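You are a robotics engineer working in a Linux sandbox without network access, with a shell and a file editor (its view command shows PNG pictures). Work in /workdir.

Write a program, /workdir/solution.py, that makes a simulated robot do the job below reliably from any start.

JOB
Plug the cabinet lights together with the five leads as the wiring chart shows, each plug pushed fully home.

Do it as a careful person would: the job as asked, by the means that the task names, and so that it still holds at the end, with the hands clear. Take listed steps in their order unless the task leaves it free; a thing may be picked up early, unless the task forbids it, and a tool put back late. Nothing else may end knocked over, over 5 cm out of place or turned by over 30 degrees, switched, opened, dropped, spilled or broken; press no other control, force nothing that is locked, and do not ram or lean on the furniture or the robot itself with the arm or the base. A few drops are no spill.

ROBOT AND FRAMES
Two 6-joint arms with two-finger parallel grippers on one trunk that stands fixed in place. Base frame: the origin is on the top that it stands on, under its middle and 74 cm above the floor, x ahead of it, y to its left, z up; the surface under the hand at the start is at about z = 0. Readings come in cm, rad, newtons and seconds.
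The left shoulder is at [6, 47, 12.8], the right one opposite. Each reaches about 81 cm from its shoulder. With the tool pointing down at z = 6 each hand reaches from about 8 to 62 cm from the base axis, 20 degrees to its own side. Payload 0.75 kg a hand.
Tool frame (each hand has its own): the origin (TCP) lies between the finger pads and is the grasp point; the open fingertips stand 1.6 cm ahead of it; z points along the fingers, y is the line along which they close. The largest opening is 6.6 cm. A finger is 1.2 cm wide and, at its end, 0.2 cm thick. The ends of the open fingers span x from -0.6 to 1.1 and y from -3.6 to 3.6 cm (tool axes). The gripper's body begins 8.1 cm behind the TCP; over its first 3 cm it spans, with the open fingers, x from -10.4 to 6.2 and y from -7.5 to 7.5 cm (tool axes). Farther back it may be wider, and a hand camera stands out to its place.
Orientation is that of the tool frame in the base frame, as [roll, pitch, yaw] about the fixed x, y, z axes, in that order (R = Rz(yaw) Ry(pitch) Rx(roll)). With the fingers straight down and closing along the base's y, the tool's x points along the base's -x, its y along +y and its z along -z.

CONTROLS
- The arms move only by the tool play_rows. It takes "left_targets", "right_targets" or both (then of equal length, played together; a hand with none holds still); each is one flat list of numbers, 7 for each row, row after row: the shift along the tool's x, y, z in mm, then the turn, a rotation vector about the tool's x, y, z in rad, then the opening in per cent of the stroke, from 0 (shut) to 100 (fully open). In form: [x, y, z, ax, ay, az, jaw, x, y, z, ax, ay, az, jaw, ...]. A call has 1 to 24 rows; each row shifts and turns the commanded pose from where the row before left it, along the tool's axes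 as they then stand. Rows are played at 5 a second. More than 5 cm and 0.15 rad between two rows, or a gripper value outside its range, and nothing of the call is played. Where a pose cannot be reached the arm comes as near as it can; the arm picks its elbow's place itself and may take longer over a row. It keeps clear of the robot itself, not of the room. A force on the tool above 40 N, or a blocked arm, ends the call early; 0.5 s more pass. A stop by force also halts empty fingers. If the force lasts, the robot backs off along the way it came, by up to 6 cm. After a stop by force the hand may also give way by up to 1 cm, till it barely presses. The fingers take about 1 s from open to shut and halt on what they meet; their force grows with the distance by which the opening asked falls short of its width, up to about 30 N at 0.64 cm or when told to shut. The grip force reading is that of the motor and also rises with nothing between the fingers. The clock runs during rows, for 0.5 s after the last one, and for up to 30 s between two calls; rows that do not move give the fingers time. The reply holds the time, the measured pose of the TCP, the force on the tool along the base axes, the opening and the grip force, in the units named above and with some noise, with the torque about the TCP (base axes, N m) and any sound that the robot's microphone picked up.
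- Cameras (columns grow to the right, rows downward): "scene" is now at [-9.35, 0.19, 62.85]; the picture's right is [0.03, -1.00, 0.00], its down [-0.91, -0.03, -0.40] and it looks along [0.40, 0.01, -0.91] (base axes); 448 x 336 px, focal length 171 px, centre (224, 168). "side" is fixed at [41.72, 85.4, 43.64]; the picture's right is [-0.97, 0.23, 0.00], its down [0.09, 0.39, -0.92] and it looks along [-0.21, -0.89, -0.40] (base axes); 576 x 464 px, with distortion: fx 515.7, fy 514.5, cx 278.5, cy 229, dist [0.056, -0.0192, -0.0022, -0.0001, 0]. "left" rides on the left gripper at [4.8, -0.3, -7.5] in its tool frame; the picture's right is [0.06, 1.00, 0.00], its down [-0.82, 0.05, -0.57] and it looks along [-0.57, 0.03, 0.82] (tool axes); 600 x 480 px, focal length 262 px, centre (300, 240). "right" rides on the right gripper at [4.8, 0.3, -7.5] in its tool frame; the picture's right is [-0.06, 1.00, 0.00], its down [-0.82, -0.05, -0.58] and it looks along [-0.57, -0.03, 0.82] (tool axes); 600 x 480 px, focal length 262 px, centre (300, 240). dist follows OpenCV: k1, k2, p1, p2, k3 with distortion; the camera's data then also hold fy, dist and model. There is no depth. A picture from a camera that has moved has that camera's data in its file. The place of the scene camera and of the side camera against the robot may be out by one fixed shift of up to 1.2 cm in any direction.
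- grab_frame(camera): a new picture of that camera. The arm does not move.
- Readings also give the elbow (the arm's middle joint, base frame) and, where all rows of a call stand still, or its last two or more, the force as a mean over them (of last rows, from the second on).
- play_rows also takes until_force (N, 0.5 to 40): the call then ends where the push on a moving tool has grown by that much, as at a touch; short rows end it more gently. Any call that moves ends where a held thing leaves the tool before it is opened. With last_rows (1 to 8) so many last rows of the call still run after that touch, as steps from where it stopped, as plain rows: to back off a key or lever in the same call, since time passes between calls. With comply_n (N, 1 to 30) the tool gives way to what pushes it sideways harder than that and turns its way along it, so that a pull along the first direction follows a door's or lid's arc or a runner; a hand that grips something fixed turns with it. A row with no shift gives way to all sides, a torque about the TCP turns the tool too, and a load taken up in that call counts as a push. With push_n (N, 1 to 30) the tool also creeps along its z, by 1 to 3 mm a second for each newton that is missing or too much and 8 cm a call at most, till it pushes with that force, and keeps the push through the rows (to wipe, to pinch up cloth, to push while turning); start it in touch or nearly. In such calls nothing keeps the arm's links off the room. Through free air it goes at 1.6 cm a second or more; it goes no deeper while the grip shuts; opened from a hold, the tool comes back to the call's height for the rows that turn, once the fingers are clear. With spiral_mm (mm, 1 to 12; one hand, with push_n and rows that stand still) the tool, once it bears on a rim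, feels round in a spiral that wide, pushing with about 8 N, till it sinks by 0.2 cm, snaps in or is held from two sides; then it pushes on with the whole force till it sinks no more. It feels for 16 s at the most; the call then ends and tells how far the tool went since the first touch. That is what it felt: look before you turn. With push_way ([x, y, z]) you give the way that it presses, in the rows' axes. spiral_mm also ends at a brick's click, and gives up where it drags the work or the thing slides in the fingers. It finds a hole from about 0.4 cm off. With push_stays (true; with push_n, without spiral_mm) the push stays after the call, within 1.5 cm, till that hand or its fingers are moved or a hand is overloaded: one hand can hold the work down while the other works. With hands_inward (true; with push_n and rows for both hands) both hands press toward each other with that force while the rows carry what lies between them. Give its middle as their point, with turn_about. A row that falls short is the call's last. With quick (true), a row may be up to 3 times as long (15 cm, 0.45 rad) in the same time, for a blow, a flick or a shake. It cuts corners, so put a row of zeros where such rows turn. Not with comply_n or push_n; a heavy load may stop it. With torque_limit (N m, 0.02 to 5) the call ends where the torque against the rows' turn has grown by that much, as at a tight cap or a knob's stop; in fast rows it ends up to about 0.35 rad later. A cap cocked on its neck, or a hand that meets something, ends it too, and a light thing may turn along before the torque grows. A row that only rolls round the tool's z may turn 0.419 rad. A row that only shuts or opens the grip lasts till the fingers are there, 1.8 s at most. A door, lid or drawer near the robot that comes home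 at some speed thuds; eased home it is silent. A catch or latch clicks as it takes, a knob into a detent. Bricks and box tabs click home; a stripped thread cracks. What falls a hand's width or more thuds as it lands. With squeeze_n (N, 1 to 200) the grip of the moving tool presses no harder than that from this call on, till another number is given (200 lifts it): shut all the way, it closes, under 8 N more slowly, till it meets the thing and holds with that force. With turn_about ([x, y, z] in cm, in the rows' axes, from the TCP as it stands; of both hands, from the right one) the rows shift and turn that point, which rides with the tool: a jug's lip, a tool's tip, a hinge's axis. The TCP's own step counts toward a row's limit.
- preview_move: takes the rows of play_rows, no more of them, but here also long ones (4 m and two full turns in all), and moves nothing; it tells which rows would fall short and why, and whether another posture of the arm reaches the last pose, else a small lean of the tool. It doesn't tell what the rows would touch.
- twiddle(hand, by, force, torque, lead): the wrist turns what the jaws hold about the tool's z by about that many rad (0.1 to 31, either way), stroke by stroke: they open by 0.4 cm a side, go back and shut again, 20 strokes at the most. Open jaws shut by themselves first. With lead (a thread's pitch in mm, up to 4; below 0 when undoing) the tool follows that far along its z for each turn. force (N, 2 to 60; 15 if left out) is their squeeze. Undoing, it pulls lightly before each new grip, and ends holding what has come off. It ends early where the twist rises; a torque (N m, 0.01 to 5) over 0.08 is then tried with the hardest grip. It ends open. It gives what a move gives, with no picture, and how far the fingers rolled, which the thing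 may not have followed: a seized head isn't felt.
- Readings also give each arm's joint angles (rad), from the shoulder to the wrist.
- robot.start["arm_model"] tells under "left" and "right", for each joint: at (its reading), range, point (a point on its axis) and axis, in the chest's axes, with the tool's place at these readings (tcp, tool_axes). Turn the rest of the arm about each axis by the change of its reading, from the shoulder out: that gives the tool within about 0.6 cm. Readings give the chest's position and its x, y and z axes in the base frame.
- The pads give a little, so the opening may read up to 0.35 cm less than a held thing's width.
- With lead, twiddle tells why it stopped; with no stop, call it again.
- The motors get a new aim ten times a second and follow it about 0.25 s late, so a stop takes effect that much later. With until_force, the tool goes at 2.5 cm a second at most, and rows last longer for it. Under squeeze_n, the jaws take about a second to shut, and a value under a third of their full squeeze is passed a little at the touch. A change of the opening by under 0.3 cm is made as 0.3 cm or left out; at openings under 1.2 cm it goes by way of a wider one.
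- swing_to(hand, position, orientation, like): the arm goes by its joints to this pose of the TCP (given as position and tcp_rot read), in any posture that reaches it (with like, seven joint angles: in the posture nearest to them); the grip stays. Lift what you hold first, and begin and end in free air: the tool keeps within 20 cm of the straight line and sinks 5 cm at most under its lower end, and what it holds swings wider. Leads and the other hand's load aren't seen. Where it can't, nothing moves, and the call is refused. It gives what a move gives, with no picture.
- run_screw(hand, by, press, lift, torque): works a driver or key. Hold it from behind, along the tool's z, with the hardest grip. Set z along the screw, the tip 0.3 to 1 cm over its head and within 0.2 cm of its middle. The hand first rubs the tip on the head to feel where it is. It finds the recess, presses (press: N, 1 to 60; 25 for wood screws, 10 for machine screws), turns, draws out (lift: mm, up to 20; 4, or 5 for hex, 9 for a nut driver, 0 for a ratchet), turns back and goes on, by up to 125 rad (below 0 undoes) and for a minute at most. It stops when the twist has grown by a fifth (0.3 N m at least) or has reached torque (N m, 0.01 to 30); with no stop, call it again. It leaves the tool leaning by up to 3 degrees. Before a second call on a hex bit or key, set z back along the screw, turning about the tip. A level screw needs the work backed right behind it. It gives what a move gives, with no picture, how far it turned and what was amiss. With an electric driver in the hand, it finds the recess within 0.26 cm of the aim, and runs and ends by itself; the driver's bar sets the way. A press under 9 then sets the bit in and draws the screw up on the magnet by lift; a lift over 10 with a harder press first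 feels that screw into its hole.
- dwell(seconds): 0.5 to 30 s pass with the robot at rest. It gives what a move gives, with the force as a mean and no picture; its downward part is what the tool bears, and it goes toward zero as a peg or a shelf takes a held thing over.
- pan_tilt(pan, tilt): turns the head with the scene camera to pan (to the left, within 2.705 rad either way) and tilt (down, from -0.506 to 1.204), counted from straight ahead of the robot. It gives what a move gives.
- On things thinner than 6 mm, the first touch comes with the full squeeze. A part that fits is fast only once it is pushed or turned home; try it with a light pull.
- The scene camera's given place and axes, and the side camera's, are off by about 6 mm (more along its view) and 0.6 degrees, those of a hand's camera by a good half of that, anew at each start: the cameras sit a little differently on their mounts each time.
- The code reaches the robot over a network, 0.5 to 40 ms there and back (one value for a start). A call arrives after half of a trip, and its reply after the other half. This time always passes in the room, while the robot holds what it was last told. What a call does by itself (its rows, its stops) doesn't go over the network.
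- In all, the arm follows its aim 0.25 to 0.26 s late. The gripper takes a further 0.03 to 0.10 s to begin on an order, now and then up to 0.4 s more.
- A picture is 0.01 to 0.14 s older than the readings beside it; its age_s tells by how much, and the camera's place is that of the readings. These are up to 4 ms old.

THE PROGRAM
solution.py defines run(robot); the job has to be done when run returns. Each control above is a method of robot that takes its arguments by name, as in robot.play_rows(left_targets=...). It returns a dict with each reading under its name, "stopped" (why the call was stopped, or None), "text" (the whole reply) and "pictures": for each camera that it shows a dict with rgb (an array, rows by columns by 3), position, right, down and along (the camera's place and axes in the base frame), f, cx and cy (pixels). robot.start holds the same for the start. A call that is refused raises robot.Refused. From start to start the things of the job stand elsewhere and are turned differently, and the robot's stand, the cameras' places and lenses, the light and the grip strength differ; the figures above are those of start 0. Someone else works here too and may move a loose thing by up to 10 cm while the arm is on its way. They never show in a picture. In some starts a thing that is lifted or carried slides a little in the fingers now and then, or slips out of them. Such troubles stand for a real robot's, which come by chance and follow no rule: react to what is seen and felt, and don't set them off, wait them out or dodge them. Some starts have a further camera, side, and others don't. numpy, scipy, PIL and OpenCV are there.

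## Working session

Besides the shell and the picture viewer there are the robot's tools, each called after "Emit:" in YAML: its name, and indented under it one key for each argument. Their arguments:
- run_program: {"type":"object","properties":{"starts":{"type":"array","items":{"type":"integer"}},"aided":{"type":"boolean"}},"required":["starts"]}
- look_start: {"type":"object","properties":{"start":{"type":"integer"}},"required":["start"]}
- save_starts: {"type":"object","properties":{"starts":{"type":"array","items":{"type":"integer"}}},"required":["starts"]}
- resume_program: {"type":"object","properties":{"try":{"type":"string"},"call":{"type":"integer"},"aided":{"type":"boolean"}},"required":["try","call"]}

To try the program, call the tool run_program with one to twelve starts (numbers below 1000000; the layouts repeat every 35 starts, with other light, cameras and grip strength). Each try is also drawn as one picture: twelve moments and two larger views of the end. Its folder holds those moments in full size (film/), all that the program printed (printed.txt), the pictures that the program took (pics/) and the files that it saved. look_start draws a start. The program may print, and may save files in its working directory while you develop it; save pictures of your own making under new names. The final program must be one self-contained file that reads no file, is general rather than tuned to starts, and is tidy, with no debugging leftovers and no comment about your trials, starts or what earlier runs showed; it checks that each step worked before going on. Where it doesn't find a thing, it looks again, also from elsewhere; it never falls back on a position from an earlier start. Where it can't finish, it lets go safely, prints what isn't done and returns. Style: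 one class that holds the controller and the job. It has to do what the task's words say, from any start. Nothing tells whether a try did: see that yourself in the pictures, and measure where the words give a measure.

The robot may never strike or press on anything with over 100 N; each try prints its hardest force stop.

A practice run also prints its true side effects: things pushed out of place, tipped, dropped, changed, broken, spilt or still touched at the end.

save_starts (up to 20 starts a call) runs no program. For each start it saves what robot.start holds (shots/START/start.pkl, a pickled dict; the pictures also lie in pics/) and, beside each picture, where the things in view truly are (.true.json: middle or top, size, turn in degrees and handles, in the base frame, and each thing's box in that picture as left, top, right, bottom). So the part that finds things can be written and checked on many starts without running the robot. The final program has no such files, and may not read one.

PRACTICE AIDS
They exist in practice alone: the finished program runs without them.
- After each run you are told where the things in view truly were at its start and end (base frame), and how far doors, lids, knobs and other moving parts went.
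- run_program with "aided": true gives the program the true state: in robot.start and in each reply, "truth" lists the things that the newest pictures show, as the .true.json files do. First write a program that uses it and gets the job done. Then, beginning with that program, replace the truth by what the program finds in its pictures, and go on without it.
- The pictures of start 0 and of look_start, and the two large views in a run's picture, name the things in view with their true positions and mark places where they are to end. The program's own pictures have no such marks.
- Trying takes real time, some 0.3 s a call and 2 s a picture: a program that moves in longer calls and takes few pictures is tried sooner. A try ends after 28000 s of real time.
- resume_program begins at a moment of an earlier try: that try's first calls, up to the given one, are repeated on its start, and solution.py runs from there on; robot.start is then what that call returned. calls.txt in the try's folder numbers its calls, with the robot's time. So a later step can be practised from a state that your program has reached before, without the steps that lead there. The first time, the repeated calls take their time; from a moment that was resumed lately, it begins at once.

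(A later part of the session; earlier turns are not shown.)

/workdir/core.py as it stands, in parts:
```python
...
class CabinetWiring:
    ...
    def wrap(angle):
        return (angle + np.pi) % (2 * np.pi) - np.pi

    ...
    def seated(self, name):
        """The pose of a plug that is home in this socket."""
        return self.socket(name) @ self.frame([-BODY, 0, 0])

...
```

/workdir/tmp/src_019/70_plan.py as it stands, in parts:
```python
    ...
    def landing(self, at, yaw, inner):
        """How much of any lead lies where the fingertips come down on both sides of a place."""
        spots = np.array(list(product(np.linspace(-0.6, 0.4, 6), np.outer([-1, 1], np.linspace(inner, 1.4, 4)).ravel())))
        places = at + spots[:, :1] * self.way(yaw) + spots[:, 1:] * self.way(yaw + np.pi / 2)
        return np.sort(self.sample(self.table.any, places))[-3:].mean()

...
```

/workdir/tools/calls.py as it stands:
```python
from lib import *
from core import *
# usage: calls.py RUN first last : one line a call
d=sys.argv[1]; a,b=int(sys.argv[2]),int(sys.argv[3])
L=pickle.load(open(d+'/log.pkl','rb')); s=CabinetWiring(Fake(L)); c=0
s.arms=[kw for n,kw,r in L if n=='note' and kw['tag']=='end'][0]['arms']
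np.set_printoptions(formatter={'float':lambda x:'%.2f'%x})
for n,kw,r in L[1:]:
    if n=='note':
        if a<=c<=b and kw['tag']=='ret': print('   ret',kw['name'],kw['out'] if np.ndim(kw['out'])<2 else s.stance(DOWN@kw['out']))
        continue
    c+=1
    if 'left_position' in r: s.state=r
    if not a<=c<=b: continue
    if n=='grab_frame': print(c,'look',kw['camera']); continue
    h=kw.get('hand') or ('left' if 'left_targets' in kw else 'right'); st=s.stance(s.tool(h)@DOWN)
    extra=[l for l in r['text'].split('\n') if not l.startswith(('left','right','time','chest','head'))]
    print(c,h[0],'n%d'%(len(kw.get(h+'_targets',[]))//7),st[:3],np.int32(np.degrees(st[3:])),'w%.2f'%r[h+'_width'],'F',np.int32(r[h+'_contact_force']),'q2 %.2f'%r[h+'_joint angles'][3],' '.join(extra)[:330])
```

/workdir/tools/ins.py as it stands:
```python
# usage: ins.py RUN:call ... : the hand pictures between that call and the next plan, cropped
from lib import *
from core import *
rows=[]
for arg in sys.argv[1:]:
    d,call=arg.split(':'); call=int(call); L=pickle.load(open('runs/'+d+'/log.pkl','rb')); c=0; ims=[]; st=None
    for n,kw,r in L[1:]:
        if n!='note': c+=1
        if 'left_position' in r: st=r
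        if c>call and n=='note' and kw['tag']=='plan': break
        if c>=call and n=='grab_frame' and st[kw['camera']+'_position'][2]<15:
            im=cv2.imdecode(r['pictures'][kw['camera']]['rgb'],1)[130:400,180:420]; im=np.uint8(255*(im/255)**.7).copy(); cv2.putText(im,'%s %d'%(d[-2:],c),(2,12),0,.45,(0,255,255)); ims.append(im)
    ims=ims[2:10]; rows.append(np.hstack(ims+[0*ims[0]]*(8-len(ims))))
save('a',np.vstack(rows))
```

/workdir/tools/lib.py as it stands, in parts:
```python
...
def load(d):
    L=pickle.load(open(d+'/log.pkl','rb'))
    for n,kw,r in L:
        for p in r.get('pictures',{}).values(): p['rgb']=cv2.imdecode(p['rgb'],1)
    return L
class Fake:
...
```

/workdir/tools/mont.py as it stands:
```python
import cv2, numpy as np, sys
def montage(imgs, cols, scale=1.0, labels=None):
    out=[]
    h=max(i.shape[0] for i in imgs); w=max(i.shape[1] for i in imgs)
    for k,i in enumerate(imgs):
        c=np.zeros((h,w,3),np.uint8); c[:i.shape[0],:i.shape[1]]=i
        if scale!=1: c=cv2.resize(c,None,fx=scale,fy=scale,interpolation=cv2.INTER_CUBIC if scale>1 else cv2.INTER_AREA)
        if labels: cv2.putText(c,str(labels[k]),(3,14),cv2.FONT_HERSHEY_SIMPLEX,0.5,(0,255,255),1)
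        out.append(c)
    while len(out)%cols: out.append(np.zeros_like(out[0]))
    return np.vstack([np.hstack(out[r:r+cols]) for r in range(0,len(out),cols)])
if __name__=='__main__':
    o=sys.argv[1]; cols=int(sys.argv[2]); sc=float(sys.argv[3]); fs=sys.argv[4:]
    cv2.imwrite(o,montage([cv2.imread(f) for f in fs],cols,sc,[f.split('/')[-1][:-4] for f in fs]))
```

```bash
cd /workdir && ./py tools/calls.py runs/021_start6 531 541; ./py tools/calls.py runs/021_start18 375 386; ./py tools/calls.py runs/021_start15 705 715;  echo; ./py tools/calls.py runs/021_start13 584 592; ./py tools/calls.py runs/021_start1 796 806; ./py tools/calls.py runs/021_start14 163 174;  ./py tools/calls.py runs/021_start15 660 666
```

```text
531 l n1 [9.21 25.40 2.87] [  0   0 114] w2.16 F [1 0 2] q2 2.52 stops so far: 1
532 l n1 [9.13 25.33 2.28] [  0   0 113] w2.16 F [1 0 2] q2 2.53 stops so far: 1
533 l n1 [9.11 25.37 1.84] [  0   0 113] w2.16 F [1 0 2] q2 2.53 stops so far: 1
534 l n2 [9.10 25.39 1.81] [  0   0 113] w1.09 F [1 0 5] q2 2.53 stops so far: 1
   ret clasp True
   ret take_plug [-0.11 0.00 -1.15 0.00 0.00 0.00]
   ret take [-0.11 0.00 -1.15 0.00 0.00 0.00]
535 look left
536 l n6 [9.10 25.37 8.62] [  0   0 113] w1.09 F [ 1  0 -1] q2 2.42 stops so far: 1
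537 l n8 [9.12 25.44 2.07] [  0   0 113] w1.09 F [ 0 -1  2] q2 2.53 stops so far: 1
538 l n2 [9.11 25.53 2.02] [  0   0 113] w2.18 F [0 0 2] q2 2.53 stops so far: 1
539 l n5 [9.17 25.35 4.55] [  0   0 113] w2.18 F [ 0  0 -3] q2 2.49 stops so far: 1
540 l n5 [9.13 25.38 9.55] [  0   0 113] w2.18 F [ 0  0 -3] q2 2.39 stops so far: 1
   ret carry False
   ret connect False
541 l n3 [9.09 25.53 12.03] [  0   0 113] w2.18 F [ 0  0 -3] q2 2.34 stops so far: 1
375 r n1 [12.05 -10.47 3.64] [   0    0 -109] w2.24 F [0 1 2] q2 1.96 
376 r n1 [11.98 -10.40 2.66] [   0    0 -109] w2.24 F [0 0 1] q2 1.96 
377 r n1 [12.14 -10.26 2.24] [   0    0 -109] w2.24 F [0 0 2] q2 1.97 
378 r n1 [12.05 -10.39 1.80] [   0    0 -109] w2.24 F [0 0 1] q2 1.98 
379 r n2 [12.17 -10.57 1.61] [   0    0 -109] w1.10 F [ 0 -2  3] q2 1.98 
   ret clasp True
   ret take_plug [-0.27 0.00 -0.99 0.00 0.00 0.00]
   ret take [-0.27 0.00 -0.99 0.00 0.00 0.00]
380 look right
381 r n6 [12.03 -10.68 8.34] [   0    0 -108] w1.10 F [ 0  0 -3] q2 1.90 
382 r n8 [12.25 -10.58 2.02] [   0    0 -109] w1.10 F [0 0 2] q2 1.98 
383 r n2 [12.25 -10.62 1.93] [   0    0 -109] w2.20 F [1 1 1] q2 1.98 
384 r n5 [12.10 -10.82 4.35] [   0    0 -109] w2.20 F [ 0  0 -3] q2 1.96 
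385 r n5 [12.00 -11.03 9.50] [   0    0 -109] w2.20 F [ 0  0 -3] q2 1.89 
   ret carry False
   ret connect False
386 r n3 [11.91 -11.11 11.99] [   0    0 -109] w2.20 F [ 0  0 -3] q2 1.85 
705 r n1 [6.70 -26.20 2.68] [   0    0 -110] w2.25 F [0 0 1] q2 2.56 
706 r n1 [6.70 -26.14 2.16] [   0    0 -110] w2.25 F [-1  1  3] q2 2.57 
707 r n1 [6.77 -26.24 1.75] [   0    0 -110] w2.25 F [0 0 3] q2 2.57 
708 r n2 [6.85 -26.18 1.70] [   0    0 -110] w1.10 F [0 1 8] q2 2.57 
   ret clasp True
   ret take_plug [-0.02 0.00 -1.11 0.00 0.01 0.00]
   ret take [-0.02 0.00 -1.11 0.00 0.01 0.00]
709 look right
710 r n6 [6.77 -26.19 8.68] [   0    0 -110] w1.10 F [-1 -1 -3] q2 2.44 
711 r n8 [6.92 -26.22 2.03] [   0    0 -110] w1.10 F [0 0 1] q2 2.56 
712 r n2 [6.92 -26.26 1.98] [   0    0 -110] w2.20 F [-1  0  1] q2 2.56 
713 r n5 [6.90 -26.22 4.52] [   0    0 -110] w2.20 F [ 0  0 -4] q2 2.53 
714 r n5 [6.88 -26.22 9.41] [   0    0 -110] w2.20 F [ 0 -1 -3] q2 2.43 
   ret carry False
   ret connect False
715 r n3 [6.87 -26.31 11.97] [   0    0 -110] w2.20 F [ 0  0 -2] q2 2.37 

584 look left
585 l n4 [8.33 -0.74 8.46] [  0 -14 114] w6.60 F [ 0  9 -1] q2 1.14 stops so far: 4
586 look left
   ret inspect [8.21 -0.65 0.59 0.15 0.00 1.99]
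587 l n5 [8.29 -0.83 5.61] [  0 -14 114] w2.15 F [0 0 2] q2 1.19 stops so far: 4
588 l n0 [8.35 -0.84 5.52] [  0 -14 114] w2.15 F [ 0  1 -1] q2 1.19 stops so far: 4
589 l n2 [8.35 -0.84 5.53] [  0 -14 114] w2.15 F [0 1 0] q2 1.19 stops so far: 4
590 l n5 [8.60 -1.35 7.80] [  0 -14 114] w2.15 F [-1  8 -1] q2 1.11 stops so far: 4
591 l n3 [8.60 -1.30 9.23] [  0 -14 114] w2.15 F [ 0  0 -2] q2 1.08 stops so far: 4
   ret clasp False
   ret take_plug None
   ret take None
592 l n3 [8.64 -1.28 11.75] [  0 -14 114] w2.15 F [ 0  0 -3] q2 1.02 stops so far: 4
796 l n1 [21.96 -0.17 3.86] [ 0  0 85] w2.16 F [ 0 -1  2] q2 1.37 stops so far: 1
797 l n1 [21.95 -0.14 2.93] [ 0  0 85] w2.16 F [1 0 2] q2 1.38 stops so far: 1
798 l n1 [21.93 -0.17 2.51] [ 0  0 85] w2.16 F [ 0 -1  2] q2 1.38 stops so far: 1
799 l n1 [21.76 -0.29 2.09] [ 0  0 85] w2.16 F [ 0 -1  2] q2 1.38 stops so far: 1
800 l n1 [21.80 -0.25 1.97] [ 0  0 85] w2.16 F [ 0 -1  2] q2 1.38 stops so far: 1
801 l n1 [21.83 -0.19 1.94] [ 0  0 85] w2.16 F [-1  1  1] q2 1.38 stops so far: 1
802 l n2 [21.91 -0.09 1.85] [ 0  0 85] w1.14 F [0 2 1] q2 1.38 stops so far: 1
803 l n2 [21.89 -0.13 1.84] [ 0  0 85] w2.24 F [0 0 1] q2 1.38 stops so far: 1
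804 l n5 [21.88 -0.15 4.01] [ 0  0 85] w2.24 F [ 0  0 -2] q2 1.35 stops so far: 1
805 l n5 [21.86 -0.18 9.22] [ 0  0 85] w2.24 F [ 0  1 -2] q2 1.26 stops so far: 1
   ret clasp False
   ret take_plug None
   ret take None
806 l n3 [21.83 -0.18 11.75] [ 0  0 85] w2.24 F [ 0  0 -3] q2 1.20 stops so far: 1
163 r n4 [27.75 -21.07 8.40] [  0   0 -69] w6.58 F [4 3 0] q2 2.02 stops so far: 3
164 look right
   ret inspect [27.65 -20.93 0.59 -0.03 0.00 5.05]
165 r n4 [27.60 -21.01 4.71] [  0   0 -70] w2.23 F [0 1 2] q2 2.08 stops so far: 3
166 r n1 [27.71 -21.03 3.84] [  0   0 -71] w2.23 F [2 0 2] q2 2.09 stops so far: 3
167 r n1 [27.71 -21.03 3.12] [  0   0 -71] w2.23 F [1 0 1] q2 2.10 stops so far: 3
168 r n1 [27.75 -21.00 2.84] [  0   0 -70] w2.15 F [-2 -4 15] q2 2.10 stops so far: 3
169 r n1 [27.81 -20.96 2.84] [  0   0 -70] w2.03 F [-6 -8 34] q2 2.10 stops so far: 3
170 r n1 [27.81 -20.92 2.84] [  0   0 -70] w2.20 F [-1  0  2] q2 2.10 stops so far: 4, the hardest at 48 N stopped in row 1 (right hand): the force on the tool passed its limit at 48 N (the readings are from after the stop); the commanded pose is now the measured one
171 r n2 [27.81 -20.92 2.84] [  0   0 -70] w2.23 F [0 0 1] q2 2.10 stops so far: 4, the hardest at 48 N
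172 r n5 [27.98 -20.74 5.83] [  1   0 -70] w2.23 F [ 0 -1 -3] q2 2.07 stops so far: 4, the hardest at 48 N
173 r n4 [28.07 -20.67 9.92] [  2   1 -70] w2.23 F [ 0  0 -3] q2 2.00 stops so far: 4, the hardest at 48 N
   ret clasp False
   ret take_plug None
   ret take None
174 r n3 [28.07 -20.67 12.42] [  2   1 -70] w2.23 F [ 0  0 -2] q2 1.96 stops so far: 4, the hardest at 48 N
660 r n1 [7.95 12.98 3.73] [  0 -19 106] w2.17 F [ 0  9 -1] q2 1.06 
661 r n1 [8.08 13.25 3.60] [  0 -19 106] w2.17 F [0 6 0] q2 1.07 
662 r n1 [8.10 13.15 3.09] [  0 -19 106] w2.17 F [0 2 1] q2 1.09 
663 r n2 [8.03 13.14 3.07] [  0 -20 106] w2.17 F [0 1 0] q2 1.09 
664 r n5 [8.36 12.28 4.90] [  0 -19 106] w2.17 F [ 0  8 -2] q2 1.11 
665 r n5 [8.35 12.17 9.10] [  0 -18 106] w2.17 F [ 0  0 -3] q2 1.03 
   ret clasp False
   ret take_plug None
   ret take None
666 r n3 [8.31 12.08 11.70] [  0 -18 106] w2.17 F [ 0  0 -3] q2 0.97 
```

```bash
cd /workdir && ./py tools/plans.py 021_start13:578 021_start1:787 021_start14:156 021_start15:655 021_start12:609 021_start13:741 021_start4:515 021_start5:424
```

```text
(no output)
```

View /workdir/tmp/a.png

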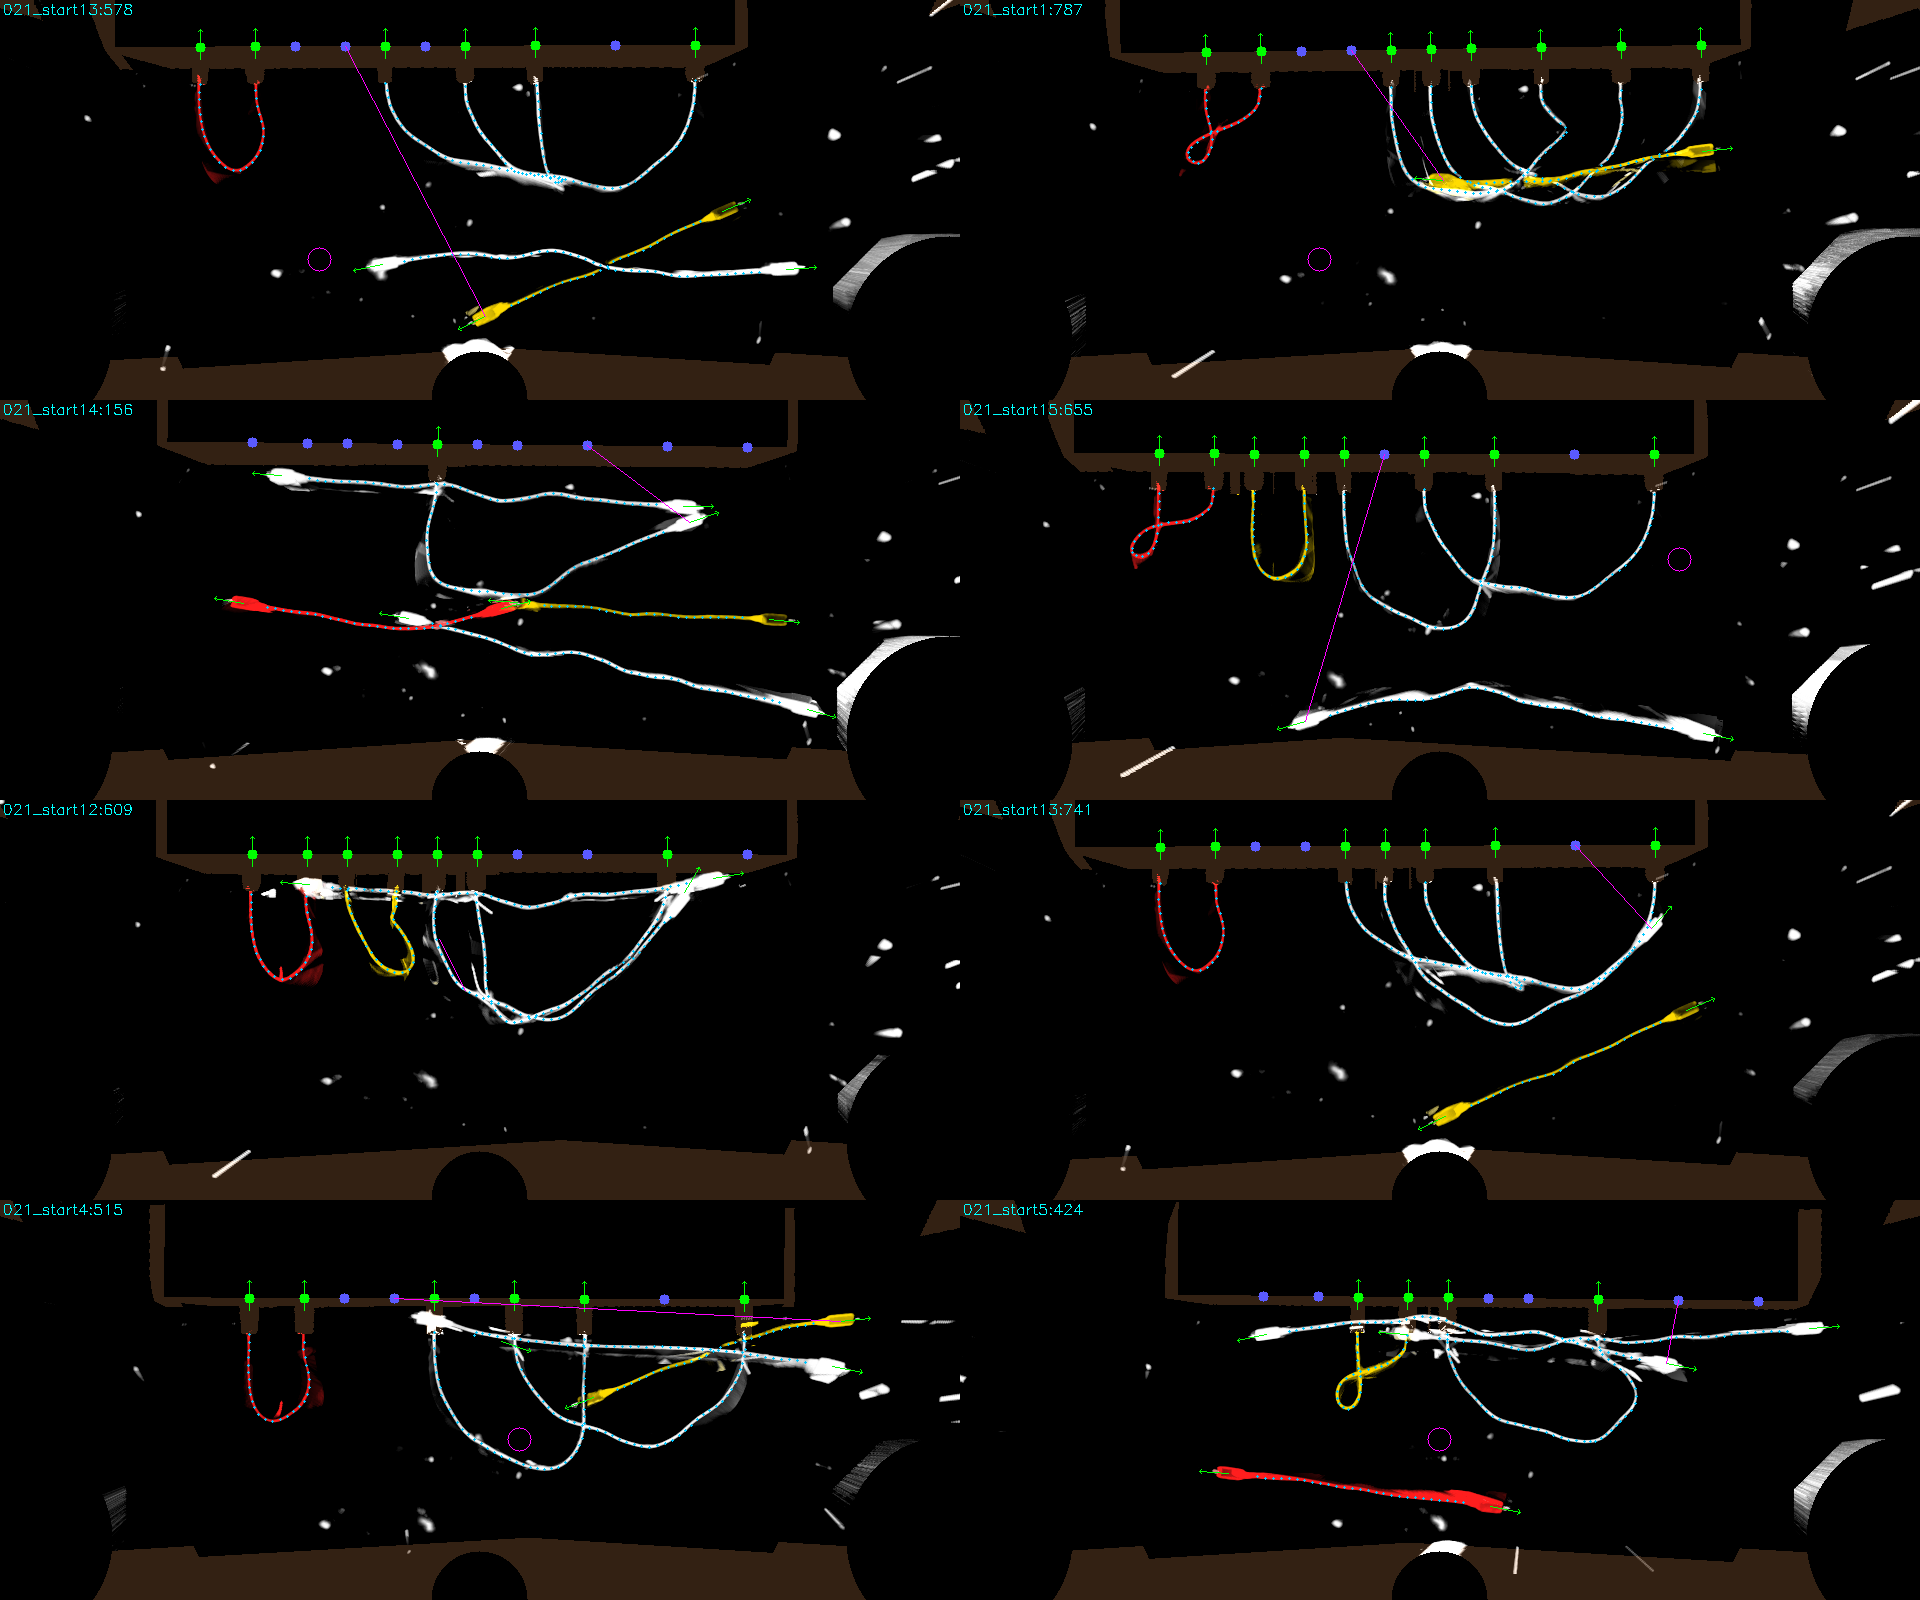

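```bash
cd /workdir && cat > tools/lands.py <<'EOF'
from lib import *
from core import *
rows=[]
for d in sys.argv[1:]:
    L=pickle.load(open(d+'/log.pkl','rb')); P=[kw for n,kw,r in L if n=='note' and kw['tag']=='plan']; s=CabinetWiring(Fake(L))
    for a,b in zip(P,P[1:]):
        m=a['move']; s.rail=a['rail']
        if m is None or m.landing is None or not m.socket or m.socket not in b['plugged']: continue
        l=[l for l in b['leads'] if l.ends[0].socket==m.socket]
        if not l: continue
        e=l[0].ends[1]; G=s.seated(m.socket)[:2,3]; sg=np.sign(m.landing[1]-G[1]) or 1
        f=lambda p:(p-G)*[1,sg]
        rows.append((m.lead.colour=='white',*f(m.landing),*f(e.at),np.degrees(s.wrap(e.yaw*sg)),np.degrees(np.arctan2(*(f(m.landing)+[11.8,0])[::-1])),d[-7:],a['call'],e.height,m.hand[0]))
for r in sorted(rows): print('%d plan %5.1f %5.1f got %5.1f %5.1f yaw %4.0f (%4.0f) %s:%d z%.1f %s'%r)
EOF
./py tools/lands.py $(for s in 1 4 5 6 8 12 13 14 15 18; do echo runs/021_start$s; done); ./py tools/ins.py 021_start5:424 021_start5:761 021_start1:477 021_start13:61; ./py tools/rep.py 2 runs/021_start5 | grep -E "^c(424|761)"
```

```text
0 plan -21.8   6.1 got -24.2   8.3 yaw  150 ( 149) start18:569 z0.6 l
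0 plan -21.7   1.4 got -25.7   3.2 yaw  170 ( 172) start18:414 z0.6 l
0 plan -20.5   0.7 got -25.9   2.5 yaw  170 ( 175) start14:474 z0.6 l
0 plan -20.4   1.2 got -25.8   2.1 yaw  170 ( 172) start14:629 z0.6 l
0 plan -20.2   3.0 got -25.5   4.9 yaw  160 ( 160) _start6:569 z0.6 l
0 plan -20.1   2.5 got -25.6   4.6 yaw  165 ( 163) start13:966 z0.6 l
0 plan -20.1   4.0 got -24.9   6.2 yaw  155 ( 155) start13:61 z0.6 l
0 plan -19.7   3.1 got -25.3   5.4 yaw  160 ( 158) _start1:941 z0.6 l
0 plan -19.6   5.9 got -24.6   7.9 yaw  150 ( 143) _start1:403 z0.6 l
0 plan -19.6   3.1 got -25.2   5.4 yaw  160 ( 158) _start8:539 z0.6 l
0 plan -19.5   5.1 got -23.5   7.6 yaw  130 ( 146) _start8:61 z0.6 l
0 plan -19.4   6.6 got -23.2   9.6 yaw  135 ( 139) start15:506 z0.6 l
0 plan -19.4   6.8 got -24.1   8.8 yaw  150 ( 138) start12:61 z0.6 l
0 plan -19.3   4.7 got -24.2   8.0 yaw  150 ( 148) start12:212 z0.6 l
0 plan -17.4  10.6 got -20.9  12.5 yaw  125 ( 118) start15:61 z0.6 l
0 plan -17.2   3.7 got -24.1   7.7 yaw  150 ( 146) _start5:561 z0.6 l
0 plan -17.0   9.0 got -22.3  11.8 yaw  135 ( 120) _start4:362 z0.6 l
0 plan -13.0   7.2 got -19.2  14.1 yaw  110 ( 100) _start5:61 z0.6 r
0 plan -12.9  12.5 got -12.7  10.8 yaw   60 (  95) _start4:515 z0.6 r
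0 plan -10.1  17.5 got -11.2  18.2 yaw   75 (  85) _start6:61 z0.6 l
1 plan -22.2  12.1 got -20.6  12.2 yaw   65 ( 131) _start1:61 z0.6 r
1 plan -22.2   6.5 got -26.4   7.2 yaw   75 ( 148) start13:395 z0.6 l
1 plan -22.1   3.9 got -20.5   4.8 yaw  -85 ( 159) _start1:244 z0.6 r
1 plan -21.1   4.9 got -22.5   6.8 yaw   45 ( 152) _start8:232 z0.6 r
1 plan -18.1  20.8 got -18.2  19.3 yaw   55 ( 107) start14:789 z0.6 r
1 plan -17.0  21.1 got -15.5  21.4 yaw   55 ( 104) _start8:693 z0.6 r
1 plan -16.9  23.1 got -14.3  24.2 yaw   65 ( 102) _start8:385 z0.6 r
1 plan -16.7  13.8 got -15.8  13.0 yaw   40 ( 109) _start5:961 z0.6 r
1 plan -16.1   2.5 got -17.2   7.2 yaw   40 ( 150) _start6:725 z0.6 l
1 plan -15.9   2.9 got -15.5   5.9 yaw   25 ( 145) start18:214 z0.6 l
1 plan -15.8   2.9 got -14.9   4.4 yaw   30 ( 144) _start1:566 z0.6 l
1 plan -12.8  25.8 got -11.8  34.8 yaw  115 (  92) _start5:761 z0.6 r
1 plan -10.9   0.5 got -12.5   1.5 yaw   20 (  31) _start4:212 z0.6 l
1 plan -10.8  26.5 got  -8.0  26.9 yaw   55 (  88) _start4:61 z0.6 r
1 plan -10.3  26.2 got  -3.9  25.0 yaw   45 (  87) start14:319 z0.6 r
1 plan -10.1  28.5 got  -6.9  26.4 yaw   40 (  87) _start6:366 z0.6 r
1 plan -10.1  26.5 got  -8.2  23.7 yaw   40 (  86) _start6:210 z0.6 r
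1 plan -10.0  26.9 got  -7.1  23.7 yaw   40 (  86) start18:728 z0.6 r
1 plan -10.0  26.9 got  -9.9  23.8 yaw   40 (  86) start18:61 z0.6 r
1 plan  -9.4  29.6 got  -9.3  26.8 yaw   50 (  85) start15:743 z0.6 r
1 plan  -9.3  26.3 got  -8.9  23.0 yaw   35 (  85) start12:377 z0.6 r
1 plan  -9.3  26.3 got -12.6  31.0 yaw  160 (  85) start12:805 z0.6 r
1 plan  -9.0  27.2 got  -6.4  24.2 yaw   35 (  84) _start5:206 z0.6 r
1 plan  -8.3  28.2 got  -6.6  25.2 yaw   70 (  83) start14:61 z0.6 r
1 plan  -8.2  27.5 got  -6.7  24.7 yaw   40 (  82) start13:242 z0.6 r
1 plan  -8.2  29.5 got  -7.1  26.7 yaw   40 (  83) start13:662 z0.6 r
1 plan  -7.4  27.6 got  -5.0  24.8 yaw   35 (  81) start15:210 z0.6 r
1 plan  -7.3  27.4 got  -7.8  25.8 yaw   40 (  81) start15:357 z0.6 l
1 plan  -7.3  28.3 got  -2.6  24.8 yaw   30 (  81) start12:526 z0.6 r
1 plan  -6.9  28.5 got  -6.2  29.8 yaw   50 (  80) _start4:685 z0.6 r
c424 [w-3 w-2 r-6] r w (24,-23,260°) >lig B $5 P[16  0] z0.57 p0 hole[ 0.01 -0.02] P(10N 0.02 MISS c475) 0.02 0.02 0.02 0.03 0.02 [ 0.06 -0.06] hole[0.01 0.  ] P(10N 0.04 MISS c489) 0.04 0.04 0.04 0.04 0.04 [ 0.12 -0.1 ] hole[ 0.02 -0.03] P(10N 0.03 MISS c503) 0.02 0.03 0.02 0.03 0.03 [ 0.05 -0.05] ASIDE 
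c761 [w-2 w-0] r w (20,-27,295°) >lig B $9 P[16  2] z0.61 p0 hole[ 0.02 -0.01] P(25N 0.46 MISS c821) 0.07 0.18 0.23 0.28 0.29 0.31 0.34 0.37 0.39 0.44 0.46 [ 0.03 -0.08] wiggle:0 wiggle:0 wiggle:1 push_home:1 
```

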